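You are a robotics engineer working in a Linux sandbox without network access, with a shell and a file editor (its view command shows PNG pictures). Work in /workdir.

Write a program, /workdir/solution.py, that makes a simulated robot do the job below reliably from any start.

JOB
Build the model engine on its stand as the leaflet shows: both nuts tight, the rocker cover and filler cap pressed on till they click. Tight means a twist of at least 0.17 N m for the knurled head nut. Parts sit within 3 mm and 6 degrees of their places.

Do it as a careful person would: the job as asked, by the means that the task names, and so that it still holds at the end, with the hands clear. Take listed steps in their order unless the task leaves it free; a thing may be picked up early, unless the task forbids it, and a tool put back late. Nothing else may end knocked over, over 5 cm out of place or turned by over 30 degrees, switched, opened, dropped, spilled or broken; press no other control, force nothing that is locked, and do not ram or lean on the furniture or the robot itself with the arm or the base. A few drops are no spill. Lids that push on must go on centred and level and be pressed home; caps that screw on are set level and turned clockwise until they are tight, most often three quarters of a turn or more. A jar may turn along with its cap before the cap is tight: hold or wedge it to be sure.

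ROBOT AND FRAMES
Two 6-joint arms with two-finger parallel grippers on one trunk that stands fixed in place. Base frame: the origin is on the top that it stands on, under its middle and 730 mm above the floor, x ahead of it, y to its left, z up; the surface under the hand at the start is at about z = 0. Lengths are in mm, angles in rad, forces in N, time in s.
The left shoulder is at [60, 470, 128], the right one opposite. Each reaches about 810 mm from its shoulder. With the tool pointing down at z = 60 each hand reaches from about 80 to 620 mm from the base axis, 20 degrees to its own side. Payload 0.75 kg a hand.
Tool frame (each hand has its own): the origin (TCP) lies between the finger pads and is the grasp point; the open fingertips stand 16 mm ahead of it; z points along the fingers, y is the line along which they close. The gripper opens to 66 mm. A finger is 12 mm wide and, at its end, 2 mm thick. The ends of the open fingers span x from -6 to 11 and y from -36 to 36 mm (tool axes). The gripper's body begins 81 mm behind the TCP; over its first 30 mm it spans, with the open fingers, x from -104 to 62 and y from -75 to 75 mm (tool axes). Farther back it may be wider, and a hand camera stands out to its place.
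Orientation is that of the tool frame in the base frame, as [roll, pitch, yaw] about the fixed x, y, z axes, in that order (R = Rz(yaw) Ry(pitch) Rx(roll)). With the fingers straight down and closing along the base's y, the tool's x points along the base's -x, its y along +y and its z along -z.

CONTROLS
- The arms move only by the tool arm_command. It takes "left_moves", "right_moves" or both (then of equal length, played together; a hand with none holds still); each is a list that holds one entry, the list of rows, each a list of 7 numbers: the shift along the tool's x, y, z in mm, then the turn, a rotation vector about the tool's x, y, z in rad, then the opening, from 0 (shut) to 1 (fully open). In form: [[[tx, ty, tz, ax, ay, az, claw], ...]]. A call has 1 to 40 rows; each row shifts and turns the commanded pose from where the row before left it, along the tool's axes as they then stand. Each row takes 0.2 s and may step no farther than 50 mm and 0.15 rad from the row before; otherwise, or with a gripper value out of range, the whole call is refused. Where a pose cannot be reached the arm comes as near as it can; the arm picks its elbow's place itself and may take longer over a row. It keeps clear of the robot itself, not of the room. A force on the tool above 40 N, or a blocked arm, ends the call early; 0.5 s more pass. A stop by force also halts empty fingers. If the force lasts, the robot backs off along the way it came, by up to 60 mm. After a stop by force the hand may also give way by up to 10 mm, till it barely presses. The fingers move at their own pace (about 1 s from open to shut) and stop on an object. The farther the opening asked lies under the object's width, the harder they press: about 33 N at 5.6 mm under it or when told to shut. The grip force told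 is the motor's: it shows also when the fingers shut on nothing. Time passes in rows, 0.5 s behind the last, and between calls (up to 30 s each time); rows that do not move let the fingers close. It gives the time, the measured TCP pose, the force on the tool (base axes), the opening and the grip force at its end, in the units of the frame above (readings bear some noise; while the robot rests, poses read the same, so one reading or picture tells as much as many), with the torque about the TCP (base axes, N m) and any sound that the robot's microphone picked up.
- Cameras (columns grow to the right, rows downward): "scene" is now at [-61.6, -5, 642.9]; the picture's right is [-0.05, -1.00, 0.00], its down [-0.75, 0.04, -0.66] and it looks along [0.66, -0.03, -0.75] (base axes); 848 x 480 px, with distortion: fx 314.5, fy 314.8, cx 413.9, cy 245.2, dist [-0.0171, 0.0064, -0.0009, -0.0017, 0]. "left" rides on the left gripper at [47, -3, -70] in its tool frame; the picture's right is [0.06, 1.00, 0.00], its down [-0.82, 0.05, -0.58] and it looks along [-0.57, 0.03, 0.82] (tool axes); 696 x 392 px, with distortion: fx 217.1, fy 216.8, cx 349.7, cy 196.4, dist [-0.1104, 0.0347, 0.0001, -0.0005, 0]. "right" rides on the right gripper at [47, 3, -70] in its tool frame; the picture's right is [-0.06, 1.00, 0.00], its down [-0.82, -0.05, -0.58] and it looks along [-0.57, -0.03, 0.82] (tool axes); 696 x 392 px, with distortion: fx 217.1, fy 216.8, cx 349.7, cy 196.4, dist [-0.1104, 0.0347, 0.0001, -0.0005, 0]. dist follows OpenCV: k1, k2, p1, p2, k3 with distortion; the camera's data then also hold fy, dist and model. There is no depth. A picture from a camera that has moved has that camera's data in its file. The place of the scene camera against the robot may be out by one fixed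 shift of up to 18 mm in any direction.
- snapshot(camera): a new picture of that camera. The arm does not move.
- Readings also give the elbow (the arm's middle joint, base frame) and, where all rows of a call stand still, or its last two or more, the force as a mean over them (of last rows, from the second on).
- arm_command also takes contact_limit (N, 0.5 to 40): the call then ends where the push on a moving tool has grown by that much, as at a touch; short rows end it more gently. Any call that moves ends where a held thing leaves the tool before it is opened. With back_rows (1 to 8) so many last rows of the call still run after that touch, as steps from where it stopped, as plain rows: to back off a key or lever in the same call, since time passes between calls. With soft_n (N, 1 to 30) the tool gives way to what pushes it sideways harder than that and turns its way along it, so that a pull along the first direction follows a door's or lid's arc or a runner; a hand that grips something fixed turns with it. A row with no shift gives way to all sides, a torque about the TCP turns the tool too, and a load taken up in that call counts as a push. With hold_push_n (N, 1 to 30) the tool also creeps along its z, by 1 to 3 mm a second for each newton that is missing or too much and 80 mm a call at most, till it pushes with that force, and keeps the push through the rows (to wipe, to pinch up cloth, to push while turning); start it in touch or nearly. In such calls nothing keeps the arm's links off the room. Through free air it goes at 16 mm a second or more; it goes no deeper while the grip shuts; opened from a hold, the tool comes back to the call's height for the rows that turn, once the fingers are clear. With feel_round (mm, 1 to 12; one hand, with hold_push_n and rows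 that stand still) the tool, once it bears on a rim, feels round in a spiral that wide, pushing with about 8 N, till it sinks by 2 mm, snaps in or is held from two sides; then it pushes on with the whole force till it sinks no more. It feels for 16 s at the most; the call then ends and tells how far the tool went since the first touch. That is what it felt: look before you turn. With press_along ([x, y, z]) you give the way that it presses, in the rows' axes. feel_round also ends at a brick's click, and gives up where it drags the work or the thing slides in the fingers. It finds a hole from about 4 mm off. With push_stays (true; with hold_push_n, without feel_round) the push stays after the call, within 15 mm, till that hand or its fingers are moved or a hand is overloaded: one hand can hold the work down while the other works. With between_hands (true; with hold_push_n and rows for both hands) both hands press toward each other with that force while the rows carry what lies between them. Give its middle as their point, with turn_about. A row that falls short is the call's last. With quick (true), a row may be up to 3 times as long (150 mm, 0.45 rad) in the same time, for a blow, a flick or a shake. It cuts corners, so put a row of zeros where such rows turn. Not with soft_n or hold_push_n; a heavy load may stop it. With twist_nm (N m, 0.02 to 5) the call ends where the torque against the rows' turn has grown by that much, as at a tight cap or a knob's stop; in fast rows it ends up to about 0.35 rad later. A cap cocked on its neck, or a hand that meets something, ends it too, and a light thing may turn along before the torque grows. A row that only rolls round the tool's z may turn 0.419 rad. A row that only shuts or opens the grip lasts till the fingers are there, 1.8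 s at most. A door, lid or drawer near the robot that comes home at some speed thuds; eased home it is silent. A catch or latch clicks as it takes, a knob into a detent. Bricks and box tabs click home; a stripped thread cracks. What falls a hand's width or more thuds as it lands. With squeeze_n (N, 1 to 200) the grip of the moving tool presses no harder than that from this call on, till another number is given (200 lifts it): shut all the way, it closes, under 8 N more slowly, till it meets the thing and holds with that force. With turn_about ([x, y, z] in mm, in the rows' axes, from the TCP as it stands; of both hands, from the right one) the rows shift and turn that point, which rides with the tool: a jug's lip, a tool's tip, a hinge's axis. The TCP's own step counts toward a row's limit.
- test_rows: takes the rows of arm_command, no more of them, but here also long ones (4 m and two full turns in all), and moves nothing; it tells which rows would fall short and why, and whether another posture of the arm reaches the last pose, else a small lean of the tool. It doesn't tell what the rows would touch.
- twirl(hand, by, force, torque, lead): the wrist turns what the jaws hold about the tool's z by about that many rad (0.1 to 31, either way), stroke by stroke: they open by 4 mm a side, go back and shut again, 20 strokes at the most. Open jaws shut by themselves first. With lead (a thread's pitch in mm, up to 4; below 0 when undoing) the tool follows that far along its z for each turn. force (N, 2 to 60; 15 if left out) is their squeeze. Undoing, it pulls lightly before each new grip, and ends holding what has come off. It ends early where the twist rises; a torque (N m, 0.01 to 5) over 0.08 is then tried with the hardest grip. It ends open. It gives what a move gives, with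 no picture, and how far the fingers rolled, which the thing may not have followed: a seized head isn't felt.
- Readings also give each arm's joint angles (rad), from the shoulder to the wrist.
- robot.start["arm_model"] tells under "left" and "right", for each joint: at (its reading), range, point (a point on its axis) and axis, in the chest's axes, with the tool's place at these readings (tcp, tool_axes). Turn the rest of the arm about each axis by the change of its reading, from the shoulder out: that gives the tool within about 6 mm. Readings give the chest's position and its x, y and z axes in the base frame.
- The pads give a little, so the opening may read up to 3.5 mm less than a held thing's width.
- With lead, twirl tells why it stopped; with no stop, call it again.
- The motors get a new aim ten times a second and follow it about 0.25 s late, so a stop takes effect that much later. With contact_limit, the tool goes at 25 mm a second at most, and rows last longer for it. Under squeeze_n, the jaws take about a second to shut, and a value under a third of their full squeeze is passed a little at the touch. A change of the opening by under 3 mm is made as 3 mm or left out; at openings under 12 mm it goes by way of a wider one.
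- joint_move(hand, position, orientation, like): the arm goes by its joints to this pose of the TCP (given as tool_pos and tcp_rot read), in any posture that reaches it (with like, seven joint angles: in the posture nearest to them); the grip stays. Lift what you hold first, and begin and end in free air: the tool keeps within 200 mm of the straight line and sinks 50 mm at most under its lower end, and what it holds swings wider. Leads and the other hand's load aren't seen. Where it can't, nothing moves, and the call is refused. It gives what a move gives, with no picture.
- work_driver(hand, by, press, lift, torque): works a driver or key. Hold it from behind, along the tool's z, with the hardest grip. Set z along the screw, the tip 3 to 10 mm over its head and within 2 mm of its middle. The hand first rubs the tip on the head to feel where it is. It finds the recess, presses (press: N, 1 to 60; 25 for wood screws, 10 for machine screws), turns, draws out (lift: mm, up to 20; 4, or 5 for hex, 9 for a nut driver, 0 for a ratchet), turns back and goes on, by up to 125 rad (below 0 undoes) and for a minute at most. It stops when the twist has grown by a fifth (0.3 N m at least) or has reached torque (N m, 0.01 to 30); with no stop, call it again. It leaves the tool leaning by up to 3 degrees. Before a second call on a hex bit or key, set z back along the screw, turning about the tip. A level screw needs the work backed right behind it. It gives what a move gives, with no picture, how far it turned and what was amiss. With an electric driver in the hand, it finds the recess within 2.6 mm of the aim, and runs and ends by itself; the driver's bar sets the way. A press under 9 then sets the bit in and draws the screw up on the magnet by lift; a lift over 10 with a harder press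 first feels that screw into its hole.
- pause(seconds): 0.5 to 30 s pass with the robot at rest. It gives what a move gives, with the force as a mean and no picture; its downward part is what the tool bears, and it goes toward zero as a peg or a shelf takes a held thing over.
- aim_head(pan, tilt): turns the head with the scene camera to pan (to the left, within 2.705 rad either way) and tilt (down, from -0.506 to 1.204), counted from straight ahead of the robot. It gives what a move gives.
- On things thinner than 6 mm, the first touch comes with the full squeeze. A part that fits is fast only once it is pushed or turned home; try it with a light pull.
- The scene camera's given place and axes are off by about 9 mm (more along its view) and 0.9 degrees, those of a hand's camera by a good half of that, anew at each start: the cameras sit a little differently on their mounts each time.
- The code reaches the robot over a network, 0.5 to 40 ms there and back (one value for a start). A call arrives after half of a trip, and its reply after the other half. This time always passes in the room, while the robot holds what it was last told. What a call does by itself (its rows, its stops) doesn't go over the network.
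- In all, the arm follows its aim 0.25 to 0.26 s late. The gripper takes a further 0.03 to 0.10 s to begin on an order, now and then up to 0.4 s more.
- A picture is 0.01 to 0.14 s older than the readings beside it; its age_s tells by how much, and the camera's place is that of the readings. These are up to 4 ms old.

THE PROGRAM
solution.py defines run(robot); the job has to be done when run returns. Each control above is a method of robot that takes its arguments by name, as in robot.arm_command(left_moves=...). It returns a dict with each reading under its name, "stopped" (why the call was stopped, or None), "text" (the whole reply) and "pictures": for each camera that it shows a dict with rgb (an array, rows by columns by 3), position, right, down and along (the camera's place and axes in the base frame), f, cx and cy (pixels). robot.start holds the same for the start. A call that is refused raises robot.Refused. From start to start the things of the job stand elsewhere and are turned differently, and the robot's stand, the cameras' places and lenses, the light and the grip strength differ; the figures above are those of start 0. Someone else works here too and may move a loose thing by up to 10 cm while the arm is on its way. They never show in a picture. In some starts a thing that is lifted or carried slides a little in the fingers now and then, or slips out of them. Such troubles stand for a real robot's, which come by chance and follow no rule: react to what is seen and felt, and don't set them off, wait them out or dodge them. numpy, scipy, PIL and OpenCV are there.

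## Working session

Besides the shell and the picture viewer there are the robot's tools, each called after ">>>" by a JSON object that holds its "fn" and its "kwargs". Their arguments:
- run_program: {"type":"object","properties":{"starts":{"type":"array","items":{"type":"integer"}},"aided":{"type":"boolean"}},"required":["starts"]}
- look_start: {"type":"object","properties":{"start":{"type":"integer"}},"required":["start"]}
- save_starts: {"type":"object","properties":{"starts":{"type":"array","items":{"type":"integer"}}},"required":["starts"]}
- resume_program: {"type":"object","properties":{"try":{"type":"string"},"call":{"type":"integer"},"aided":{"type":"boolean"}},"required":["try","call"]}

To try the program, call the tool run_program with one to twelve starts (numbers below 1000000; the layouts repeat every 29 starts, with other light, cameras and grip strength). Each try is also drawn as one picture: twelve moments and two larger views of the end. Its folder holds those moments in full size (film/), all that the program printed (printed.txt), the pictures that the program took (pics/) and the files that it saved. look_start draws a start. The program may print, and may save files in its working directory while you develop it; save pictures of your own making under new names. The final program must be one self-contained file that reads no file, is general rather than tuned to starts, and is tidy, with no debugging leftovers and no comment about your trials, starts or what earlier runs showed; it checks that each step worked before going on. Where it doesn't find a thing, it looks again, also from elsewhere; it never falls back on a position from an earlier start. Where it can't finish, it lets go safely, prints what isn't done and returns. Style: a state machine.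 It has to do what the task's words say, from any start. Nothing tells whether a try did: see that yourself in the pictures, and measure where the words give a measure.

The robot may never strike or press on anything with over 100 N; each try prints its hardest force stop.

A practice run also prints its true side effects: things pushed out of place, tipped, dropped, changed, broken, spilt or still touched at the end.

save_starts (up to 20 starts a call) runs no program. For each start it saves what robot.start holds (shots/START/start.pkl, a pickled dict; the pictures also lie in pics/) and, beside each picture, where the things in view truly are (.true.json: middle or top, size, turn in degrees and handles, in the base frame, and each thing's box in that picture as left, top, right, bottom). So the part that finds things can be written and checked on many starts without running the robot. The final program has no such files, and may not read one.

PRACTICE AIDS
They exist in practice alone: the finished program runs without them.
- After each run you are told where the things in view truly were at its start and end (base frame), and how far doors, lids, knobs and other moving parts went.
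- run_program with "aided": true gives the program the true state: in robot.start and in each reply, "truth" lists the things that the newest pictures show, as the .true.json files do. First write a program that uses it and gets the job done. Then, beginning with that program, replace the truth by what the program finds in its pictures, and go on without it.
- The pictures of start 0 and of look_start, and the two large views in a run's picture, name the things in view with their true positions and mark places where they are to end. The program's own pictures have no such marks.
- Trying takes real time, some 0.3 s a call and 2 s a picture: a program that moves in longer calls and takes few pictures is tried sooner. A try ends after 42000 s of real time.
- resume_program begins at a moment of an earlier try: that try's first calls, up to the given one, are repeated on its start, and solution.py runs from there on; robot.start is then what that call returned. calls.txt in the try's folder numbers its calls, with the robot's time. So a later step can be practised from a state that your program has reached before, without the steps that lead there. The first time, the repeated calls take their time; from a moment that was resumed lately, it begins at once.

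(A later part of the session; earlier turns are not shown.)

```bash
cd /workdir && cat src/e_belief.py src/f_picture.py
```

```text
from d_linkage import *
# ----------------------------------------------------------------------------
# Belief: one Kalman filter over the arms' errors, the cameras' mounts and the parts
# ----------------------------------------------------------------------------

STATES = 180


def spread(shift, turn):
    """Standard deviations of a twist from mm and degrees, each one number or three."""
    return np.r_[np.broadcast_to(shift, 3), np.broadcast_to(turn, 3) * DEG]


class Belief:
    def __init__(self):
        self.cover = np.zeros((STATES, STATES))
        self.members = []

    def enrol(self, member, count):
        first = self.members[-1].slots.stop if self.members else 0
        self.members.append(member)
        return slice(first, first + count)

    def forget(self, slots, sigma):
        self.cover[slots] = self.cover[:, slots] = 0
        self.cover[slots, slots] = np.diag(np.square(sigma))

    def between(self, outer, inner):
        """The pose of one frame in another, and its twist for a change of each state."""
        (a, da), (b, db) = outer.locate(), inner.locate()
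        relative = inverse(a) @ b
        return relative, db - adjoint(inverse(relative)) @ da

    def doubt(self, outer, inner):
        slope = self.between(outer, inner)[1]
        return slope @ self.cover @ slope.T

    def update(self, slope, weight, pull):
        """Takes in a measurement of slope @ state, given as its weight and weight @ innovation."""
        gain = self.cover @ slope.T @ np.linalg.inv(np.eye(len(pull)) + weight @ slope @ self.cover @ slope.T)
        change = gain @ pull
        self.cover -= gain @ weight @ (slope @ self.cover)
        self.cover = (self.cover + self.cover.T) / 2
        for member in self.members:
            member.correct(change[member.slots])


class Ground:
    world = np.eye(4)

    def locate(self):
        return self.world, np.zeros((6, STATES))


GROUND = Ground()


class Frame:
    """An uncertain pose that rides on another frame."""

    def __init__(self, belief, parent=GROUND, local=np.eye(4), sigma=np.zeros(6)):
        self.belief, self.slots = belief, belief.enrol(self, 6)
        self.put(parent, local, sigma)

    def put(self, parent, local, sigma):
        self.parent, self.local = parent, local
        self.belief.forget(self.slots, sigma)

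    def correct(self, change):
        self.local = self.local @ nudge(change)

    @property
    def world(self):
        return self.parent.world @ self.local

    def locate(self):
        outer, slope = self.parent.locate()
        slope = adjoint(inverse(self.local)) @ slope
        slope[:, self.slots] += np.eye(6)
        return outer @ self.local, slope

    def hand_to(self, parent):
        self.local, slope = self.belief.between(parent, self)
        self.parent = parent
        carry = np.eye(STATES)
        carry[self.slots] = slope
        self.belief.cover = carry @ self.belief.cover @ carry.T

    def loosen(self, sigma, about=np.eye(4)):
        """Allows for a move since it was last seen, along and about the axes of a pose in its own frame."""
        root = adjoint(about) * sigma
        self.belief.cover[self.slots, self.slots] += root @ root.T

    def pin(self, outer, relative, sigma, about=np.eye(4)):
        """Takes in that it stands at a pose in another frame, to within sigma."""
        now, slope = self.belief.between(outer, self)
        weight = np.diag(1 / np.square(sigma))
        self.belief.update(adjoint(inverse(about)) @ slope, weight,
                           weight @ twist_of(inverse(now @ about) @ relative @ about))


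class TrueTool:
    """Where the fingers really are: the motors' angles plus fixed offsets, sag under gravity and play."""

    OFFSET = np.array([1.2, 1.2, 1.5, 2.5, 2.5, 2.5]) * DEG
    SAG = np.array([0, 0.3, 0.4, 1.0, 1.0, 0]) * DEG
    PLAY = np.array([0.05, 0.05, 0.07, 0.2, 0.2, 0.12]) * DEG

    def __init__(self, belief, linkage):
        self.belief, self.linkage = belief, linkage
        self.base = Frame(belief, sigma=spread(0.7, 0.1))
        self.slots = belief.enrol(self, 18)
        self.errors, self.motors = np.zeros((3, 6)), np.zeros(6)
        belief.forget(self.slots, np.r_[self.OFFSET, self.SAG, self.PLAY])

    def correct(self, change):
        self.errors += change.reshape(3, 6)

    def moved_to(self, motors):
        if np.abs(motors - self.motors).max() > 1e-6:
            self.motors, self.errors[2] = motors, 0
            self.belief.forget(slice(self.slots.stop - 6, self.slots.stop), self.PLAY)

    def error_at(self, q):
        return self.errors[0] + self.errors[1] * self.linkage.levers(q) + self.errors[2]

    @property
    def world(self):
        return self.base.world @ self.linkage.tool(self.motors + self.error_at(self.motors))

    def locate(self):
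        q = self.motors + self.error_at(self.motors)
        tool, jacobian = self.linkage.tool(q), self.linkage.jacobian(q)
        base, slope = self.base.locate()
        slope = adjoint(inverse(tool)) @ slope
        slope[:, self.slots] = np.hstack([jacobian, jacobian * self.linkage.levers(self.motors), jacobian])
        return base @ tool, slope

    def motors_for(self, world):
        """The motor angles that truly put the tool at a pose."""
        q = self.linkage.angles(inverse(self.base.world) @ world)
        return q - self.error_at(q - self.errors[0])
from e_belief import *
# ----------------------------------------------------------------------------
# Pictures, and fitting a shape to one
# ----------------------------------------------------------------------------


def sample(image, pixels, how=cv2.INTER_LINEAR):
    return cv2.remap(image, np.asarray(pixels, np.float32), None, how, borderMode=cv2.BORDER_REPLICATE)


def contrast(change, inks):
    """How strongly a change of colour goes the way of each ink."""
    return np.where(inks == ANY, 0.8 * np.sqrt(np.einsum('...c,...c', change, change)),
                    1.7 * np.einsum('...c,...c', change, INKS[inks].astype(np.float32)))


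class Picture:
    def __init__(self, data):
        self.rgb = cv2.GaussianBlur(np.asarray(data['rgb'], np.float32), (0, 0), 0.6)
        self.focal = np.array([data['f'], data.get('fy', data['f'])])
        self.middle = np.array([data['cx'], data['cy']])
        self.dist = np.array(data.get('dist', np.zeros(5)), float)
        self.size = np.array(self.rgb.shape[1::-1])
        self.blocked = np.zeros(self.rgb.shape[:2], np.uint8)
        self.slopes = {}

    def project(self, points):
        x, y = (np.clip(points[..., i] / np.maximum(points[..., 2], 1e-3), -4, 4) for i in (0, 1))
        k1, k2, p1, p2, k3 = self.dist
        r = x * x + y * y
        radial = 1 + r * (k1 + r * (k2 + r * k3))
        return np.stack([x * radial + 2 * p1 * x * y + p2 * (r + 2 * x * x),
                         y * radial + 2 * p2 * x * y + p1 * (r + 2 * y * y)], -1) * self.focal + self.middle

    def rays(self, pixels):
        flat = (np.reshape(pixels, (-1, 1, 2)) - self.middle) / self.focal
        flat = cv2.undistortPointsIter(flat, np.eye(3), self.dist, None, None, (cv2.TERM_CRITERIA_COUNT, 30, 0))
        return np.c_[flat[:, 0], np.ones(len(flat))]

    def shows(self, points):
        """Which points of the camera's frame are in the picture and not behind the robot."""
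        pixels = self.project(points)
        inside = (points[..., 2] > 10) & (pixels > 4).all(-1) & (pixels < self.size - 5).all(-1)
        column, row = pixels[inside].round().astype(int).T
        inside[inside] = self.blocked[row, column] == 0
        return inside

    def slope(self, blur):
        if blur not in self.slopes:
            soft = cv2.GaussianBlur(np.sqrt(self.rgb), (0, 0), blur)
            self.slopes[blur] = [cv2.Sobel(soft, -1, 1 - i, i, scale=np.hypot(blur, 1) / 8) for i in (0, 1)]
        return self.slopes[blur]

    def edge_offsets(self, pixels, normals, inks, reach):
        """How far along each normal the likeliest edge lies, and how clear it is (0 to 1)."""
        steps = np.arange(-2 * np.ceil(reach + 1), 2 * np.ceil(reach + 1) + 1) / 2
        track = pixels[:, None] + normals[:, None] * steps[:, None]
        aside = normals[:, None, ::-1] * (1, -1)
        colour = sum(sample(self.rgb, track + k * aside, cv2.INTER_CUBIC) for k in (-1, 0, 1)) / 3
        fall = np.maximum(contrast(colour[:, :-2] - colour[:, 2:], inks[:, None]), 0)
        before, at, after = fall[:, :-2], fall[:, 1:-1], fall[:, 2:]
        merit = np.sqrt(at) * np.exp(-0.5 * (steps[2:-2] / reach) ** 2) * ((at > before) & (at >= after))
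        best = np.arange(len(pixels)), merit.argmax(1)
        between = (before - after)[best] / np.minimum((before - 2 * at + after)[best], -1e-6) / 4
        clear = np.clip((at[best] - 3) / (3 + 0.07 * colour.mean((1, 2))), 0, 1) * (merit[best] > 0)
        return steps[2:-2][best[1]] + np.clip(between, -0.5, 0.5), clear


class Outline:
    """A shape's visible edge points in a picture, and how they move with a twist of the shape."""

    def __init__(self, picture, shape, relative, others):
        eye = inverse(relative)[:3, 3]
        points, shown = shape.edges(eye)
        shown &= picture.shows(apply(relative, points))
        shown[shown] = ~shape.hides(points[shown] + unit(eye - points[shown]), eye, -0.7)
        for other, placed, grow in others:
            into = inverse(placed)
            shown[shown] = ~other.hides(apply(into @ relative, points[shown] + 2 * unit(eye - points[shown])),
                                        into[:3, 3], grow)
        self.picture, self.points, self.rows = picture, points[shown], shape.rows[shown]
        self.inks = self.rows[:, 13].astype(int)
        self.place(relative)

    def place(self, relative):
        seen = apply(relative, self.points)
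        self.pixels = self.picture.project(seen)
        shift = (self.picture.project(seen + 0.01 * relative[:3, :3].T[:, None]) - self.pixels).transpose(1, 2, 0) * 100
        self.motion = np.concatenate([shift, np.cross(self.points[:, None], shift)], 2)
        self.normals = unit(np.einsum('nij,nj->ni', shift, self.rows[:, 3:6]))[:, ::-1] * (-1, 1)
        self.scale = self.picture.focal[0] / length(seen)

    def scores(self, pixels, pick, blur):
        """How well the picked points lie on edges of their kind, for many sets of pixels."""
        gx, gy = (sample(g, pixels) for g in self.picture.slope(blur))
        nx, ny = self.normals[pick].astype(np.float32).T[..., None]
        askew = gx * ny - gy * nx
        along = contrast(-gx * nx - gy * ny, self.inks[pick]) - 0.7 * np.sqrt(np.einsum('...c,...c', askew, askew))
        return np.clip(along / 0.8, 0, 1).mean(1)


class Fit:
    """A shape drawn onto the edges of a picture from a first guess, and held back by a prior."""

    FEWEST = 14

    def __init__(self, picture, shape, prior, doubt, guess, others, reaches):
        self.relative, self.share, self.count, self.surprise = guess, 0.0, 0, 0.0
        stiffness = np.linalg.inv(doubt + np.diag(spread(1e-3, 1e-3) ** 2))
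        for turn, reach in enumerate(reaches):
            if turn % 2 == 0:
                self.outline = outline = Outline(picture, shape, self.relative, others)
                self.count = len(outline.points)
                if self.count < self.FEWEST:
                    return
                edge = np.unique(outline.rows[:, 14], return_inverse=True)[1]
                noise = 0.3 ** 2 + np.bincount(edge)[edge] / 3 * (0.2 ** 2 + (0.1 * outline.scale) ** 2)
            outline.place(self.relative)
            offsets, clear = picture.edge_offsets(outline.pixels, outline.normals, outline.inks, reach)
            slope = np.einsum('ni,nij->nj', outline.normals, outline.motion)
            drift, step = twist_of(inverse(prior) @ self.relative), np.zeros(6)
            for tolerance in reach * np.array([1.0, 0.6, 0.5]):
                trust = clear / (1 + ((offsets - slope @ step) / tolerance) ** 2) ** 2 / noise
                self.weight, pull = slope.T @ (slope * trust[:, None]), slope.T @ (trust * offsets)
                step = np.linalg.solve(self.weight + stiffness, pull - stiffness @ drift)
            self.relative = self.relative @ nudge(step)
        self.pull = (self.weight + stiffness) @ twist_of(inverse(prior) @ self.relative)
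        self.hits = clear * np.exp(-0.5 * ((offsets - slope @ step) / (0.55 + 0.1 * outline.scale)) ** 2)
        self.share = self.hits.mean()
        self.surprise = np.sqrt((drift + step) @ stiffness @ (drift + step))


def best_fit(picture, shape, prior, doubt, others):
    """Tries a grid of poses over all that the prior allows, and refines the best few."""
    outline = Outline(picture, shape, prior, others)
    count = len(outline.points)
    if count < Fit.FEWEST:
        return Fit(picture, shape, prior, doubt, prior, others, (1.5,))
    sizes, axes = np.linalg.eigh(doubt)
    root = axes * np.sqrt(np.maximum(sizes, 0))
    _, sway, modes = np.linalg.svd(outline.motion.reshape(-1, 6) @ root / np.sqrt(count), full_matrices=False)
    if sway[0] < 1.0:
        return Fit(picture, shape, prior, doubt, prior, others, (3, 2, 1.5))
    step = 1.5
    while np.prod(2 * np.round(2.7 * sway / step) + 1) > 6000:
        step *= 1.15
    levels = [np.arange(-n, n + 1) * step for n in np.round(2.7 * sway / step)]
    grid = np.stack(np.meshgrid(*levels), -1).reshape(-1, 6)
    grid = grid[length(grid / (sway + 1e-9)) < 3.4]
    twists = grid / (sway + 1e-9) @ modes @ root.T
    pick = np.unique(np.linspace(0, count - 1, 110).astype(int))
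    moved = outline.points[pick] @ Rotation.from_rotvec(twists[:, 3:]).as_matrix().transpose(0, 2, 1)
    scores = outline.scores(picture.project(apply(prior, moved + twists[:, None, :3])), pick, max(1, round(step / 2.5)))
    scores -= 0.003 * length(grid / (sway + 1e-9)) ** 2
    fits, top = [], scores.max()
    while not fits or (len(fits) < 3 and scores.max() > max(0.75 * top, 0)):
        best = scores.argmax()
        fits.append(Fit(picture, shape, prior, doubt, prior @ nudge(twists[best]), others,
                        (step + 2, step + 1, 3, 2, 1.5)))
        scores[length(grid - grid[best]) < 2.1 * step] = -1
    return max(fits, key=lambda fit: fit.share * min(1, fit.count / (0.7 * count)) - 0.003 * fit.surprise ** 2)
```

```bash
cd /workdir && cat dev/lib.py dev/t_est.py dev/plot.py dev/tab.py solution.py; sed -n 1,200p dev/geo.py
```

```text
import numpy as np, json, cv2, time, pickle
from scipy.spatial.transform import Rotation as Rot
DOWN=np.diag([-1.,1,-1])
def rz(a): return Rot.from_euler('z',a,degrees=True).as_matrix()
def ry(a): return Rot.from_euler('y',a,degrees=True).as_matrix()
def rx(a): return Rot.from_euler('x',a,degrees=True).as_matrix()
def pose(r,h):
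    return np.array(r[h+'_tool_pos'],float), Rot.from_euler('xyz',r[h+'_tcp_rot']).as_matrix()
def rows_to(p0,R0,p1,R1,claw,step=40,astep=0.12):
    rv=Rot.from_matrix(R0.T@R1).as_rotvec()
    n=int(max(1,np.ceil(np.linalg.norm(p1-p0)/step),np.ceil(np.linalg.norm(rv)/astep)))
    rows=[];R=R0
    for i in range(n):
        rows.append([*map(float,R.T@(p1-p0)/n),*map(float,rv/n),claw]); R=R@Rot.from_rotvec(rv/n).as_matrix()
    return rows
def loadpic(path):
    d=json.load(open(path.replace('.png','.json'))); d['rgb']=cv2.imread(path)[...,::-1].copy(); return d
def K(d): return np.array([[d['f'],0,d['cx']],[0,d['fy'],d['cy']],[0,0,1]])
def ray(d,uv):
    x=cv2.undistortPointsIter(np.array(uv,float).reshape(-1,1,2),K(d),np.array(d['dist'],float),None,None,(3,50,1e-6)).reshape(-1,2)
    return np.c_[x,np.ones(len(x))]@np.array([d['right'],d['down'],d['along']])
def onz(d,uv,z):
    r=ray(d,uv);p=np.array(d['position']); return p+r*((z-p[2])/r[:,2:])
class Bot:
    def __init__(s,robot): s.robot=robot; s.r=robot.start; s.claw={'left':1,'right':1}; s.log=[]; s.c={h:pose(s.r,h) for h in ('left','right')}
    def go(s,h,p,R=DOWN,claw=None,step=40,**k):
        if claw is not None: s.claw[h]=claw
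        rows=rows_to(*s.c[h],np.array(p,float),R,s.claw[h],step); s.c[h]=(np.array(p,float),R)
        return s.cmd(h,rows,note=f'go {np.round(p,1)}',**k)
    def cmd(s,h,rows,note='',**k):
        r=s.r=s.robot.arm_command(**{h+'_moves':[rows]},**k)
        print(h,note,'->',r[h+'_tool_pos'],r[h+'_tcp_rot'],'F',r[h+'_wrist_force'],'w',r[h+'_width'],r[h+'_finger_force'],r['stopped'],r['clock'])
        return r
    def snap(s,c,tag=''):
        o=s.robot.snapshot(camera=c); p=o['pictures'][c]
        s.log.append(dict(cmd=dict(s.c),cam=c,tag=tag,pic=p,truth=o.get('truth'),r={k:v for k,v in s.r.items() if k not in('pictures','truth','text')}))
        return p
    def save(s): pickle.dump(s.log,open('log.pkl','wb'))
SH={'left':np.array([60,470.]),'right':np.array([60,-470.])}
def wrap(a): return (a+180)%360-180
def radial(h,p): d=np.array(p[:2])-SH[h]; return np.degrees(np.arctan2(d[1],d[0]))
def split(h,p,R):
    z=R[:,2];ax=np.cross([0,0,-1],z);n=np.linalg.norm(ax)
    lean=ax/max(n,1e-12)*np.arctan2(n,-z[2])
    Y=Rot.from_rotvec(-lean).as_matrix()@R@DOWN
    a=radial(h,p)
    return lean,a+wrap(np.degrees(np.arctan2(Y[1,0],Y[0,0]))-a)
def path(h,p0,R0,p1,R1,claw,step=40,astep=0.13):
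    l0,y0=split(h,p0,R0);l1,y1=split(h,p1,R1)
    n=int(max(1,np.ceil(np.linalg.norm(p1-p0)/step),np.ceil((np.linalg.norm(l1-l0)+abs(np.radians(y1-y0)))/astep)))
    rows=[];R=R0
    for i in range(1,n+1):
        t=i/n;Rn=Rot.from_rotvec(l0+(l1-l0)*t).as_matrix()@rz(y0+(y1-y0)*t)@DOWN
        rows.append([*map(float,R.T@(p1-p0)/n),*map(float,Rot.from_matrix(R.T@Rn).as_rotvec()),claw]);R=Rn
    return rows
def _go(s,h,p,R=DOWN,claw=None,step=40,astep=.14,**k):
    if claw is not None: s.claw[h]=claw
    rows=path(h,*s.c[h],np.array(p,float),R,s.claw[h],step,astep); s.c[h]=(np.array(p,float),R)
    for i in range(0,len(rows),40): r=s.cmd(h,rows[i:i+40],note=f'go {np.round(p,1)}',**k)
    return r
Bot.go=_go
def things(tr,name): return [t for t in tr if name in t['name']]
import sys,pickle,time;sys.path.insert(0,'/workdir/src')
from f_picture import *
import f_picture as fp
from geo import mont
np.set_printoptions(suppress=True,linewidth=200,precision=2)
def rd(r,h): return pose(r[h+'_tool_pos'],Rotation.from_euler('xyz',r[h+'_tcp_rot']).as_matrix())
def camT(d): return pose(d['position'],Rotation.from_matrix(np.array([d['right'],d['down'],d['along']]).T).as_matrix())
def kind(n): return 'nut' if 'nut' in n else 'radiator' if 'radiator' in n else n.split()[-1]
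def show(pic,o,s=6,size=(80,80),hits=None):
    c=np.round((o.pixels.min(0)+o.pixels.max(0))/2)-np.array(size)//2
    im=cv2.warpAffine(np.clip(pic.rgb[...,::-1]*1.4,0,255).astype(np.uint8),np.array([[s,0,-c[0]*s],[0,s,-c[1]*s]],float),(size[0]*s,size[1]*s),flags=cv2.INTER_CUBIC)
    for i,p in enumerate((o.pixels-c)*s): cv2.circle(im,(int(p[0]*16),int(p[1]*16)),20,(0,255,0) if hits is None or hits[i]>.5 else (255,0,255),-1,cv2.LINE_AA,4)
    return cv2.rotate(im,cv2.ROTATE_180)
ims=[];out=[]
for run,n in (('006_start2',2),('006_start5',5),('006_start21',21)):
    L=pickle.load(open(f'../runs/{run}/log.pkl','rb'));st=pickle.load(open(f'../shots/{n}/start.pkl','rb'));h=L[1]['cam']
    B=Belief();lk=Linkage(st['arm_model'][h],np.array(st['chest position']));tool=TrueTool(B,lk);tool.moved_to(lk.angles(rd(st,h)))
    cam=Frame(B,tool,inverse(rd(st,h))@camT(st['pictures'][h]),spread((3,3,7),.35))
    def look(pic,fr,shape,others=(),need=.3):
        rel,sl=B.between(cam,fr);f=best_fit(pic,shape,rel,sl@B.cover@sl.T,others)
        if f.share>need: B.update(sl,f.weight,f.pull)
        return f
    f=look(Picture(st['pictures'][h]),tool,fingers_shape(66));print('fingers',f.share,f.surprise,np.sqrt(np.diag(B.doubt(cam,tool))))
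    parts=[]
    for t in L[0]['truth']:
        k=kind(t['name']);c=np.array(t['centre']);T=pose([c[0],c[1],t['foot_top_z'][0]],rot(t['yaw']*DEG*Z))
        if k=='board' or t['tilt']>5: continue
        if k=='stand': T=pose([c[0],c[1],8],T[:3,:3])@pose(8*X)
        if k=='head': T=T@pose(-3.5*Y)
        if k=='block' and n==21: T[:2,3]=479,110
        parts.append((k,Frame(B,GROUND,T,spread((1,1,.5),(1,1,1) if k=='stand' else (.1,.1,1))),getattr(fp,k+'_shape')()))
    parts.append(('board',Frame(B,GROUND,pose([362,-47,0]),spread((.5,.5,.1),(.01,.01,.1))),board_shape()))
    for i,e in enumerate(L[1:29 if n==5 else 99]):
        t0=time.time();tool.moved_to(lk.angles(rd(e['r'],h)));pic=Picture(e['pic']);pic.blocked=__import__('geo').FING;s=''
        for k,fr,sh in sorted(parts,key=lambda p:(p[0]!='board',p[0]!=e['tag'])):
            if k not in('board','stand','head','block','gasket','cover',e['tag']) and not (k in('nut','cap') and length((inverse(cam.world)@fr.world)[:3,3])<190): continue
            f=look(pic,fr,sh,[(s2,inverse(cam.world)@f2.world,1) for k2,f2,s2 in parts if f2 is not fr])
            if f.count>=14:
                s+=f' {k}:{f.count},{f.share:.2f},{f.surprise:.1f}'
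                if k in('piston','filter','stack','cleaner','nut','cap') and length(f.relative[:3,3])<190: out.append((k,length(f.relative[:3,3]),show(pic,f.outline,4,(80,80) if k not in('stack','cleaner') else (80,80),f.hits),e['pic'],f.relative))
        if i<3 or i%4==0: print(i,e['tag'],s,f'{time.time()-t0:.2f}s')
    print(tool.errors/DEG)
pickle.dump(out,open('round.pkl','wb'))
for k in('piston','filter','stack','cleaner','nut','cap'):
    a=sorted([o for o in out if o[0]==k],key=lambda o:o[1])[:6];ims+=[o[2] for o in a]+[a[0][2]*0]*(6-len(a))
mont(ims,6)
import numpy as np,cv2
COL=[(200,0,0),(0,0,220),(0,150,0),(0,140,220),(150,0,150),(120,120,0),(0,0,0)]
def plot(series,title='',w=480,h=240,line=True):
    im=np.full((h,w,3),255,np.uint8);S=[(np.arange(len(s)),np.array(s)) if not isinstance(s,tuple) else (np.array(s[0]),np.array(s[1])) for s in series]
    x0,x1=min(s[0].min() for s in S),max(s[0].max() for s in S);y0,y1=min(s[1].min() for s in S),max(s[1].max() for s in S)
    f=lambda x,y:np.c_[40+(x-x0)/(x1-x0+1e-9)*(w-50),h-18-(y-y0)/(y1-y0+1e-9)*(h-36)].astype(np.int32)
    if y0<0<y1: cv2.polylines(im,[f(np.array([x0,x1]),np.zeros(2))],0,(180,180,180))
    for s,c in zip(S,COL):
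        p=f(*s)
        if line: cv2.polylines(im,[p],0,c,1,cv2.LINE_AA)
        for a in p: cv2.circle(im,tuple(map(int,a)),2,c,-1)
    for t,p in((title,(60,12)),(f'{y1:.3g}',(0,22)),(f'{y0:.3g}',(0,h-18)),(f'{x0:.3g}',(40,h-3)),(f'{x1:.3g}',(w-40,h-3))): cv2.putText(im,t,p,0,.4,(0,0,0))
    return im
def grid(ims,n,out='/workdir/pics/a.png'):
    ims=list(ims)+[ims[0]*0]*(-len(ims)%n);cv2.imwrite(out,np.vstack([np.hstack(ims[i:i+n]) for i in range(0,len(ims),n)]))
import json,glob,sys
for s in list(range(32))+[58,59]:
    T={}
    for c in ['scene','left','right']:
        try: d=json.load(open(f'shots/{s}/pics/000_{c}.true.json'))
        except: continue
        for t in d['things']:
            T[(t['name'],tuple(t['centre']))]=t
    print('==',s,len(T))
    o=[]
    for (n,c),t in sorted(T.items()):
        n=n.replace('model ','').split()
        n=n[-1] if n[-1] not in('core',) else n[0]
        o.append(f"{n}({c[0]:.0f},{c[1]:.0f},{c[2]:.0f}"+(f" y{t['yaw']:.0f}" if n in('stand','block','gasket','head','cover','radiator') or t['tilt'] else '')+(f" T{t['tilt']}" if t['tilt'] else '')+")")
    print(' '.join(o))
import sys; sys.path.insert(0,'/workdir/dev')
from lib import *
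from kin import Kin
def run(robot):
    sys.stdout=open('log.txt','w')
    b=Bot(robot); rng=np.random.default_rng(1); out=[]
    b.go('right',[300,-380,280]); b.go('left',[300,400,280])
    for h,p,R in (('right',[362,-47,190],rz(54)@DOWN),('left',[300,200,150],rz(20)@ry(-15)@DOWN)):
        k=Kin(robot.start,h)
        b.go(h,p,R); q0,_=k.ik(*b.c[h],b.r[h+'_joint angles']); q=q0.copy()
        def mv(q,tag,n=1):
            p,R=k.fk(q); rows=rows_to(*b.c[h],p,R,1); b.c[h]=(p,R); r=b.cmd(h,rows); out.append((h,tag,q.copy(),k.ik(*pose(r,h),q)[0],r[h+'_joint angles'],p,r[h+'_tool_pos'],r[h+'_wrist_force'],r[h+'_moment']))
        e=np.array([1,1,0,1,1,1,1.])
        for s in [.02]+[.002]*3+[-.002]*14+[-.004]*4: q=q+e*s; mv(q,'ramp')
        for i in range(30): q=q0+e*rng.normal(0,1,7)*(.03 if i<15 else .012); mv(q,'rand')
        b.go(h,[300,400 if h=='left' else -380,280],rz(0)@ry(-40)@DOWN)
        for c in (1,.75,.5,.3,.15,0):
            b.cmd(h,[[0,0,0,0,0,0,c]]); b.snap(h,'fing')
    pickle.dump(out,open('fr.pkl','wb')); b.save()
# offline geometry fitting
from lib import *
from scipy.optimize import least_squares
from scipy import ndimage as ndi
def T(R=np.eye(3),p=(0,0,0)):
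    M=np.eye(4);M[:3,:3]=R;M[:3,3]=p;return M
def inv(M): return T(M[:3,:3].T,-M[:3,:3].T@M[:3,3])
def ap(M,P): return np.asarray(P)@M[:3,:3].T+M[:3,3]
def ex(x): return T(cv2.Rodrigues(np.array(x[3:6],float))[0],x[:3])
def lg(M): return np.r_[M[:3,3],Rot.from_matrix(M[:3,:3]).as_rotvec()]
def camT(d):
    R=np.array([d['right'],d['down'],d['along']]).T; u,_,v=np.linalg.svd(R); return T(u@v,d['position'])
def proj(d,Q):
    z=np.maximum(Q[:,2],1e-3);x=Q[:,0]/z;y=Q[:,1]/z;k1,k2,p1,p2,k3=d['dist'];r=x*x+y*y;s=1+r*(k1+r*k2)
    return np.c_[(x*s+2*p1*x*y+p2*(r+2*x*x))*d['f']+d['cx'],(y*s+p1*(r+2*y*y)+2*p2*x*y)*d['fy']+d['cy']]
import sys;sys.path.insert(0,'/workdir/src')
from b_shape import Shape,LIGHT,DARK,RED,YELLOW,BLUE,ANY,INKS,X,Y,Z
class M(Shape):
    def pts(s,eye): return s.edges(eye)[0],s.rows[:,3:6]
    def hidden(s,P,eye):
        return ~s.edges(eye)[1]|s.hides(P+(eye-P)/np.linalg.norm(eye-P,axis=1)[:,None]*1.0,eye,-.7)
FING=np.zeros((392,696),np.uint8)
cv2.fillPoly(FING,[np.array([[0,215],[150,190],[255,140],[282,145],[282,200],[225,392],[0,392]]),np.array([[696,205],[540,185],[430,138],[402,145],[402,200],[470,392],[696,392]])],1)
def view(m,d,C):   # C camera pose in object frame
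    P,D=m.pts(C[:3,3]);I=inv(C);Q=ap(I,P);uv=proj(d,Q);t=proj(d,ap(I,P+D*.1))-uv;t/=np.linalg.norm(t,axis=1)[:,None]+1e-12
    H,W=d['rgb'].shape[:2]
    ok=~m.hidden(P,C[:3,3])&(Q[:,2]>10)&(uv>4).all(1)&(uv<(W-5,H-5)).all(1)
    if W==696: ok[ok]&=FING[uv[ok,1].astype(int),uv[ok,0].astype(int)]==0
    return uv,np.c_[-t[:,1],t[:,0]],ok
def feat(d):
    if 'F' not in d: d['F']=cv2.GaussianBlur(d['rgb'].astype(np.float32),(0,0),0.6)
    return d['F']
def prof(d,uv,n,w,ink):
    s=np.arange(-w-1,w+1.01,.25);t=np.c_[n[:,1],-n[:,0]];v=0
    for k in(-1,0,1):
        g=(uv[:,None]+k*t[:,None]+n[:,None]*s[:,None]).astype(np.float32)
        v=v+cv2.remap(feat(d),g[...,0],g[...,1],cv2.INTER_CUBIC,borderMode=cv2.BORDER_REPLICATE)/3
    g=v[:,:-4]-v[:,4:];ink=ink.astype(int)
    return s[2:-2],np.maximum(np.where(ink[:,None]==ANY,np.linalg.norm(g,axis=2),1.7*(g*INKS[ink][:,None]).sum(2)),0)
def match(d,uv,n,w,ink):
    s,g=prof(d,uv,n,w,ink)
    pk=(g[:,1:-1]>g[:,:-2])&(g[:,1:-1]>=g[:,2:])
    sc=np.where(pk,np.sqrt(g[:,1:-1])*np.exp(-.5*(s[1:-1]/w)**2),0);i=sc.argmax(1)+1;r=np.arange(len(i))
    a,b,c=g[r,i-1],g[r,i],g[r,i+1];o=s[i]+.125*(a-c)/np.minimum(a-2*b+c,-1e-6)
    return uv+n*np.clip(o,-w-1,w+1)[:,None],np.where(sc.max(1)>0,np.clip((b-4)/15,0,1),0)
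def coarse(m,d,C,rad=28):
    F=cv2.GaussianBlur(np.sqrt(feat(d)),(0,0),1);gx=cv2.Sobel(F,-1,1,0)/8;gy=cv2.Sobel(F,-1,0,1)/8;best=(-1,)
    for roll in (-4,-2,0,2,4):
      for dz in (-8,0,8):
        C1=C@T(rz(roll),(0,0,dz));uv,n,ok=view(m,d,C1);P=m.pts(C1[:3,3])[0][ok];n=n[ok];Q=ap(inv(C1),P)
        if ok.sum()<10: continue
        a=np.arange(-rad,rad+1,2)/d['f'];A=np.array([(i,j,0) for i in a for j in a]);R=Rot.from_rotvec(A).as_matrix()
        u=proj(d,np.einsum('kji,nj->kni',R,Q).reshape(-1,3)).reshape(len(A),-1,2).astype(np.float32)
        g=-(cv2.remap(gx,u[...,0],u[...,1],1)*n[:,:1]+cv2.remap(gy,u[...,0],u[...,1],1)*n[:,1:]);ink=m.rows[ok,13].astype(int);g=np.where(ink==ANY,np.linalg.norm(g,axis=2),1.7*(g*INKS[ink]).sum(2))
        g2=np.linalg.norm(cv2.remap(gx,u[...,0],u[...,1],1)*n[:,1:]-cv2.remap(gy,u[...,0],u[...,1],1)*n[:,:1],axis=2)
        sc=np.clip(g-g2,0,.8).mean(1);k=sc.argmax()
        if sc[k]>best[0]: best=(sc[k],C1@T(R[k]))
    return best[1] if len(best)>1 else C
def track(m,d,C,ws=(5,4,3,2,2,1.5),prior=(15,.08)):
    C0=C
    for w in ws:
        uv,n,ok=view(m,d,C);n=n[ok];P=m.pts(C[:3,3])[0][ok]
        if ok.sum()<10: return C,9
        tg,wt=match(d,uv[ok],n,w,m.rows[ok,13])
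        f=lambda x:np.r_[((proj(d,ap(inv(C@ex(x)),P))-tg)*n).sum(1)*wt,lg(inv(C0)@C@ex(x))/np.repeat(prior,3)*.3]
        r=least_squares(f,np.zeros(6),loss='cauchy',f_scale=w/4,x_scale=[1,1,1,.01,.01,.01]);C=C@ex(r.x)
    return C,np.median(np.abs(r.fun[:-6][wt>.5]))
def bundle(mk,par,ds,Cs,ws=(3,2,1.5,1.5),sig=3):
    keys=list(par);v0=np.array([par[k] for k in keys],float);v=v0.copy();Cs=list(Cs);nk=len(keys)
    for w in ws:
        m=mk(dict(zip(keys,v)));obs=[]
        for d,C in zip(ds,Cs):
            uv,n,ok=view(m,d,C);obs.append((ok,n[ok],*match(d,uv[ok],n[ok],w,m.rows[ok,13])))
        for it in range(5):
            ms=[mk(dict(zip(keys,v+e*.01))) for e in np.vstack([np.zeros(nk),np.eye(nk)])]
            N=nk+6*len(Cs);H=np.zeros((N,N));b=np.zeros(N);H[:nk,:nk]=np.eye(nk)*(.3/sig)**2;b[:nk]=(v0-v)*(.3/sig)**2;res=[]
            for i,(d,C,(ok,n,tg,wt)) in enumerate(zip(ds,Cs,obs)):
                f=lambda m,C:((proj(d,ap(inv(C),m.pts(C[:3,3])[0][ok]))-tg)*n).sum(1)
                r=f(ms[0],C);J=np.array([(f(mm,C)-r)/.01 for mm in ms[1:]]+[(f(ms[0],C@ex(e*1e-4))-r)/1e-4 for e in np.eye(6)]).T
                W=wt**2/(1+(r/(w/4))**2)**2;ix=np.r_[:nk,nk+6*i:nk+6*i+6];H[np.ix_(ix,ix)]+=J.T@(J*W[:,None])+np.diag(np.r_[np.zeros(nk),1e-3,1e-3,1e-3,30,30,30]);b[ix]-=J.T@(W*r);res.append(np.median(np.abs(r[wt>.5])))
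            x=np.linalg.solve(H,b);v+=x[:nk];Cs=[C@ex(x[nk+6*i:nk+6*i+6]) for i,C in enumerate(Cs)]
    sd=np.sqrt(np.diag(np.linalg.inv(H)))[:nk]*.3
    print(' '.join(f'{k}={a:.2f}'+(f'(±{s:.1f})' if s>.15 else '') for k,a,s in zip(keys,v,sd)));print('res',np.round(res,2))
    return dict(zip(keys,v)),Cs
def draw(m,d,C,s=3,size=(220,160),gain=1.5,centre=None):
    uv,n,ok=view(m,d,C);c=np.round((uv[ok].min(0)+uv[ok].max(0))/2 if centre is None else proj(d,ap(inv(C),[centre]))[0]) if ok.any() else np.array([348,100]);o=c-np.array(size)//2
    im=cv2.warpAffine(cv2.convertScaleAbs(d['rgb'][...,::-1],alpha=gain),np.array([[s,0,-o[0]*s],[0,s,-o[1]*s]],float),(size[0]*s,size[1]*s),flags=cv2.INTER_CUBIC)
    for p in (uv[ok]-o)*s: cv2.circle(im,(int(p[0]*16),int(p[1]*16)),14,(0,255,0),-1,cv2.LINE_AA,4)
    return cv2.rotate(im,cv2.ROTATE_180) if d['rgb'].shape[1]==696 else im
def mont(ims,n,out='../pics/a.png'):
    ims=list(ims)+[ims[0]*0]*(-len(ims)%n);cv2.imwrite(out,np.vstack([np.hstack(ims[i:i+n]) for i in range(0,len(ims),n)]))
```

View /workdir/start0/pics/000_scene.png

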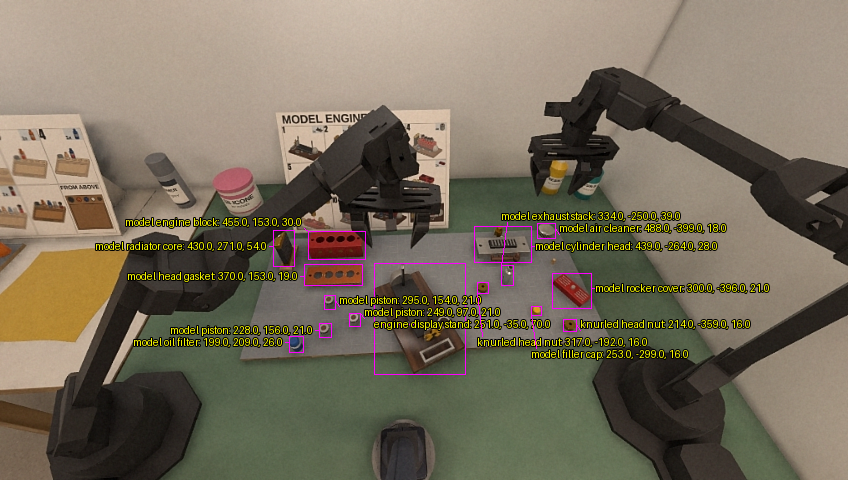

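```bash
cd /workdir && python3 dev/tab.py | head -58 | sed 's/cleaner/cl/g; s/piston/p/g; s/radiator/rad/g; s/filter/fil/g; s/gasket/gas/g'; python3 -c "
import pickle
s=pickle.load(open('shots/0/start.pkl','rb'));print(s['arm_model']['right'])"
```

```text
== 0 16
stand(251,-35,70 y23) nut(214,-359,16) nut(317,-192,16) cl(488,-399,18) head(439,-264,28 y-90) block(455,153,30 y-90) stack(334,-250,39) cap(253,-299,16) gas(370,153,19 y-90) fil(199,209,26) p(228,156,21) p(249,97,21) p(295,154,21) p(537,340,12) rad(430,271,54 y-90) cover(300,-396,21 y31)
== 1 16
stand(362,-39,70 y-90) nut(242,-359,16) nut(380,-359,16) cl(353,-255,18) head(461,-252,28 y-90) block(477,165,30 y-90) stack(335,-387,39) cap(500,-445,7) gas(392,165,19 y-90) fil(288,197,26) p(206,103,21) p(245,355,10 y3 T90) p(462,353,10 y179 T90) p(537,209,12) rad(452,283,54 y-90) cover(234,-62,21 y-122)
== 2 16
stand(261,-163,69 y-6 T1) nut(336,-281,16) nut(396,-458,7 y-106 T180) cl(295,-361,18) head(461,-252,28 y-90) block(477,165,30 y-90) stack(387,-274,39) cap(470,-378,16) gas(392,165,19 y-90) fil(264,108,26) p(207,18,21) p(223,285,21) p(232,-45,21) p(271,306,21) rad(452,283,54 y-90) cover(210,-301,21 y-17)
== 3 16
stand(369,9,70 y-172) nut(374,-169,16) nut(432,-418,16) cl(271,-395,18) head(454,-257,28 y-90) block(469,160,30 y-90) stack(257,-315,39) cap(211,-40,16) gas(384,160,19 y-90) fil(379,352,17) p(245,139,21) p(267,264,21) p(424,352,12) p(509,283,21) rad(444,278,54 y-90) cover(201,-320,21 y103)
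== 4 16
stand(352,-36,70 y-89) nut(204,80,16) nut(225,2,16) cl(425,-430,16 y118 T25) head(453,-248,28 y-89) block(462,103,30 y-102) stack(296,-247,39) cap(358,-244,16) gas(380,168,19 y-89) fil(206,268,26) p(202,-86,21) p(259,329,21) p(505,253,21) p(540,292,12) rad(438,286,54 y-89) cover(205,-304,21 y104)
== 5 16
stand(259,-91,69 y-170 T1) nut(247,140,16) nut(517,-371,16) cl(265,-386,18) head(461,-252,28 y-90) block(433,-74,30 y77) stack(382,-416,39) cap(223,-332,16) gas(392,165,19 y-90) fil(302,279,26) p(235,20,21) p(243,217,21) p(374,61,21) p(517,294,21) rad(452,283,54 y-90) cover(269,-221,21 y137)
== 6 16
stand(334,-77,70 y-161) nut(270,-232,16) nut(418,-409,16) cl(353,-308,18) head(461,-252,28 y-90) block(477,165,30 y-90) stack(222,-313,39) cap(252,-396,16) gas(392,165,19 y-90) fil(228,214,26) p(226,147,21) p(299,362,10 y-180 T90) p(321,77,21) p(552,320,10 y-92 T90) rad(452,283,54 y-90) cover(308,-404,21 y-69)
== 7 16
stand(376,-32,70 y-179) board(362,-47,12) nut(299,-288,16) nut(304,-403,16) cl(333,-349,18) head(461,-252,28 y-90) block(471,182,30 y83) stack(269,-127,39) cap(231,-71,16) gas(392,165,19 y-90) fil(176,103,10 y-90 T90) p(229,267,21) p(269,78,21) p(272,287,21) rad(452,283,54 y-90) cover(360,-227,21 y-90)
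== 8 16
stand(362,-39,70 y-90) nut(347,-220,16) nut(407,-351,16) cl(236,-68,18) head(461,-252,28 y-90) block(467,125,30 y85) stack(248,-338,39) cap(455,-360,16) gas(392,165,19 y-90) fil(549,289,10 y103 T90) p(203,161,21) p(219,260,21) p(403,349,12) p(465,324,21) rad(452,283,54 y-90) cover(286,-394,21 y2)
== 9 16
stand(362,-39,70 y-90) nut(225,21,16) nut(487,-416,16) cl(365,-426,18) head(461,-252,28 y-90) block(477,165,30 y-90) stack(415,-423,39) cap(275,-63,16) gas(392,165,19 y-90) fil(291,211,26) p(177,124,10 y82 T90) p(277,40,21) p(279,264,21) p(406,359,10 y-177 T90) rad(452,283,54 y-90) cover(258,-331,21 y41)
== 10 16
stand(405,-30,70 y95) nut(246,-344,16) nut(277,-113,16) cl(259,-400,18) head(461,-252,28 y-90) block(477,165,30 y-90) stack(335,-375,39) cap(310,-271,16) gas(392,165,19 y-90) fil(315,267,26) p(218,-52,21) p(242,173,21) p(467,349,10 y1 T90) p(541,286,12) rad(452,283,54 y-90) cover(490,-378,21 y123)
== 11 16
stand(390,-51,70 y-69) nut(204,-37,16) nut(269,-119,16) cl(295,-397,18) head(461,-252,28 y-90) block(477,165,30 y-90) stack(315,-210,39) cap(345,-298,16) gas(392,165,19 y-90) fil(217,199,26) p(217,47,21) p(323,106,21) p(352,277,21) p(406,353,10 y-9 T90) rad(452,283,54 y-90) cover(410,-436,19 y-33 T12)
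== 12 16
stand(362,-39,70 y-90) nut(209,-73,16) nut(274,44,16) cl(361,-433,16 y13 T25) head(461,-252,28 y-90) block(477,165,30 y-90) stack(305,-350,39) cap(286,-408,16) gas(392,165,19 y-90) fil(254,-30,26) p(177,23,10 y90 T90) p(263,225,21) p(274,351,12) p(305,117,21) rad(452,283,54 y-90) cover(445,-383,21 y-151)
== 13 16
stand(207,-33,68 y-168 T1) nut(258,-389,16) nut(426,-406,16) cl(499,-370,18) head(446,-251,28 y-91) block(472,165,30 y-91) stack(298,-344,39) cap(292,-170,16) gas(387,167,19 y-91) fil(370,70,26) p(216,271,21) p(222,209,21) p(238,84,21) p(378,1,21) rad(450,284,54 y-91) cover(346,-224,21 y-91)
== 14 16
stand(404,-19,70 y-99) nut(487,-351,16) nut(506,-446,7) cl(354,-332,18) head(456,-240,28 y-90) block(473,177,30 y-90) stack(230,-310,39) cap(232,-13,16) gas(388,177,19 y-90) fil(248,286,26) p(219,123,21) p(242,26,21) p(262,-78,21) p(289,338,21) rad(448,295,54 y-90) cover(267,-396,21 y-138)
== 15 16
stand(356,-42,70 y-90) nut(224,-41,16) nut(261,-83,16) cl(462,-383,18) head(455,-255,28 y-90) block(471,162,30 y-90) stack(370,-303,39) cap(327,-308,16) gas(386,162,19 y-90) fil(538,352,17) p(222,67,21) p(232,288,21) p(236,205,21) p(287,287,21) rad(446,280,54 y-90) cover(245,-323,21 y84)
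== 16 16
stand(404,-28,70 y-84) nut(332,-176,16) nut(371,-220,16) cl(428,-446,14 y-90 T14) head(461,-252,28 y-90) block(477,165,30 y-90) stack(287,-419,39) cap(248,-6,16) gas(392,165,19 y-90) fil(529,345,17) p(175,49,10 y-93 T90) p(249,328,21) p(371,325,21) p(473,317,21) rad(452,283,54 y-90) cover(219,-320,21 y118)
== 17 16
stand(346,-30,70 y-92) nut(199,-303,16) nut(429,-375,16) cl(310,-360,18) head(438,-246,28 y-92) block(468,170,30 y-92) stack(349,-417,39) cap(311,-267,16) gas(383,173,19 y-92) fil(243,73,26) p(260,127,21) p(289,335,21) p(342,306,21) p(370,370,10 y-5 T90) rad(447,289,54 y-92) cover(227,-34,21 y-15)
== 18 16
stand(357,-45,70 y3) nut(281,-206,16) nut(345,-181,16) cl(328,-331,18) head(444,-247,28 y-90) block(462,170,30 y-90) stack(501,-355,39) cap(436,-376,16) gas(377,170,19 y-90) fil(210,170,26) p(217,-25,21) p(284,79,21) p(295,203,21) p(352,281,21) rad(437,288,54 y-90) cover(305,-427,20 y-16 T18)
== 19 16
stand(343,-35,70 y-90) nut(198,59,16) nut(267,-352,16) cl(332,-419,18) head(440,-249,28 y-90) block(460,181,30 y-94) stack(437,-401,39) cap(212,-313,16) gas(374,168,19 y-90) fil(199,231,26) p(205,11,21) p(237,47,21) p(281,312,21) p(321,363,10 y-179 T90) rad(434,286,54 y-90) cover(340,-223,21 y-90)
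== 20 16
stand(379,-39,70 y56) nut(353,-277,16) nut(366,-405,16) cl(441,-407,18) head(461,-252,28 y-90) block(477,165,30 y-90) stack(171,-297,9 y-92 T90) cap(214,-62,16) gas(392,165,19 y-90) fil(416,320,26) p(203,-25,21) p(259,175,21) p(266,331,21) p(540,221,12) rad(452,283,54 y-90) cover(291,-324,21 y-89)
== 21 16
stand(362,-35,70 y53) nut(222,-366,16) nut(343,-404,16) cl(508,-354,18) head(461,-252,28 y-90) block(477,165,30 y-90) stack(282,-368,39) cap(382,-318,16) gas(392,165,19 y-90) fil(203,2,26) p(242,214,21) p(295,194,21) p(317,238,21) p(330,316,21) rad(452,283,54 y-90) cover(475,-440,19 y-92 T10)
== 22 16
stand(280,-39,70 y-22) nut(189,-314,10 y-69 T54) nut(284,-280,16) cl(505,-368,18) head(455,-256,28 y-88) block(458,161,30 y-88) stack(350,-277,39) cap(300,-351,16) gas(373,159,19 y-88) fil(266,352,17) p(236,267,21) p(246,96,21) p(346,293,21) p(411,320,21) rad(430,278,54 y-88) cover(334,-431,21 y157)
== 23 16
stand(288,-28,70 y17) board(362,-47,12) nut(269,-141,16) nut(470,-400,16) cl(214,-343,18) head(461,-252,28 y-90) block(477,165,30 y-90) stack(383,-252,39) cap(490,-359,16) gas(392,165,19 y-90) fil(208,164,26) p(258,94,21) p(441,332,21) p(508,267,21) rad(452,283,54 y-90) cover(340,-387,21 y16)
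== 24 16
stand(300,-32,70 y128) nut(311,-247,16) nut(424,-352,16) cl(228,-331,18) head(461,-252,28 y-90) block(475,137,30 y94) stack(333,-376,39) cap(405,-437,10 y-4 T38) gas(392,165,19 y-90) fil(206,179,26) p(306,317,21) p(375,285,21) p(481,236,21) p(485,320,21) rad(452,283,54 y-90) cover(378,-265,21 y-91)
== 25 16
stand(349,-21,70 y-91) nut(243,-346,16) nut(299,-444,7) cl(301,-319,18) head(443,-237,28 y-91) block(470,180,30 y-91) stack(429,-330,39) cap(309,-375,16) gas(385,182,19 y-91) fil(334,334,26) p(235,-3,21) p(243,38,21) p(244,80,21) p(269,207,21) rad(448,298,54 y-91) cover(222,-68,21 y163)
== 26 16
stand(362,-39,70 y-90) board(362,-47,12) nut(248,3,16) nut(260,116,16) cl(271,-227,18) head(461,-252,28 y-90) block(463,96,30 y86) stack(437,-425,39) cap(373,-238,16) gas(392,165,19 y-90) fil(210,171,26) p(243,259,21) p(303,182,21) p(462,225,21) rad(452,283,54 y-90) cover(216,-343,21 y-48)
== 27 16
stand(352,-41,70 y-91) nut(230,-391,16) nut(394,-428,16) cl(248,-34,18) head(449,-255,28 y-91) block(469,162,30 y-91) stack(498,-386,39) cap(230,18,16) gas(384,163,19 y-91) fil(258,63,26) p(202,81,21) p(239,138,21) p(261,198,21) p(271,321,21) rad(445,280,54 y-91) cover(205,-311,21 y-135)
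== 28 16
stand(266,-49,70 y56) nut(301,-406,16) nut(352,-361,16) cl(488,-399,18) head(456,-260,28 y-89) block(462,157,30 y-89) stack(300,-286,39) cap(394,-429,16) gas(377,155,19 y-89) fil(234,182,26) p(229,344,10 y-171 T90) p(267,137,21) p(281,311,21) p(379,349,12) rad(434,275,54 y-89) cover(355,-238,21 y-89)
{'at': [0.4002, 0.07679, 0.0, 1.45944, -0.0007, 1.627, 0.39567], 'range': [[-3.05433, 3.05433], [-1.81514, 1.22173], [0.0, 0.0], [0.03491, 3.10669], [-3.05433, 3.05433], [-1.8326, 2.19911], [-3.05433, 3.05433]], 'point': [[60.0, -470.0, -48.0], [60.0, -470.0, 0.0], [60.0, -470.0, 0.0], [135.9, -437.9, 294.6], [320.0, -360.0, 301.5], [412.0, -321.1, 304.9], [409.9, -322.0, 200.2]], 'axis': [[0.0, 0.0, 1.0], [-0.3897, 0.921, 0.0], [0.0, 0.0, 0.0], [-0.3897, 0.921, 0.0], [0.9204, 0.3894, 0.0345], [-0.3896, 0.921, -0.0007], [-0.0197, -0.0091, -0.9998]], 'slides': [False, False, False, False, False, False, False], 'tcp': [408.1, -322.9, 105.2], 'tool_axes': [[-0.9998, -0.0036, 0.0189], [-0.0038, 1.0, -0.009], [-0.0189, -0.0091, -0.9998]]}
```

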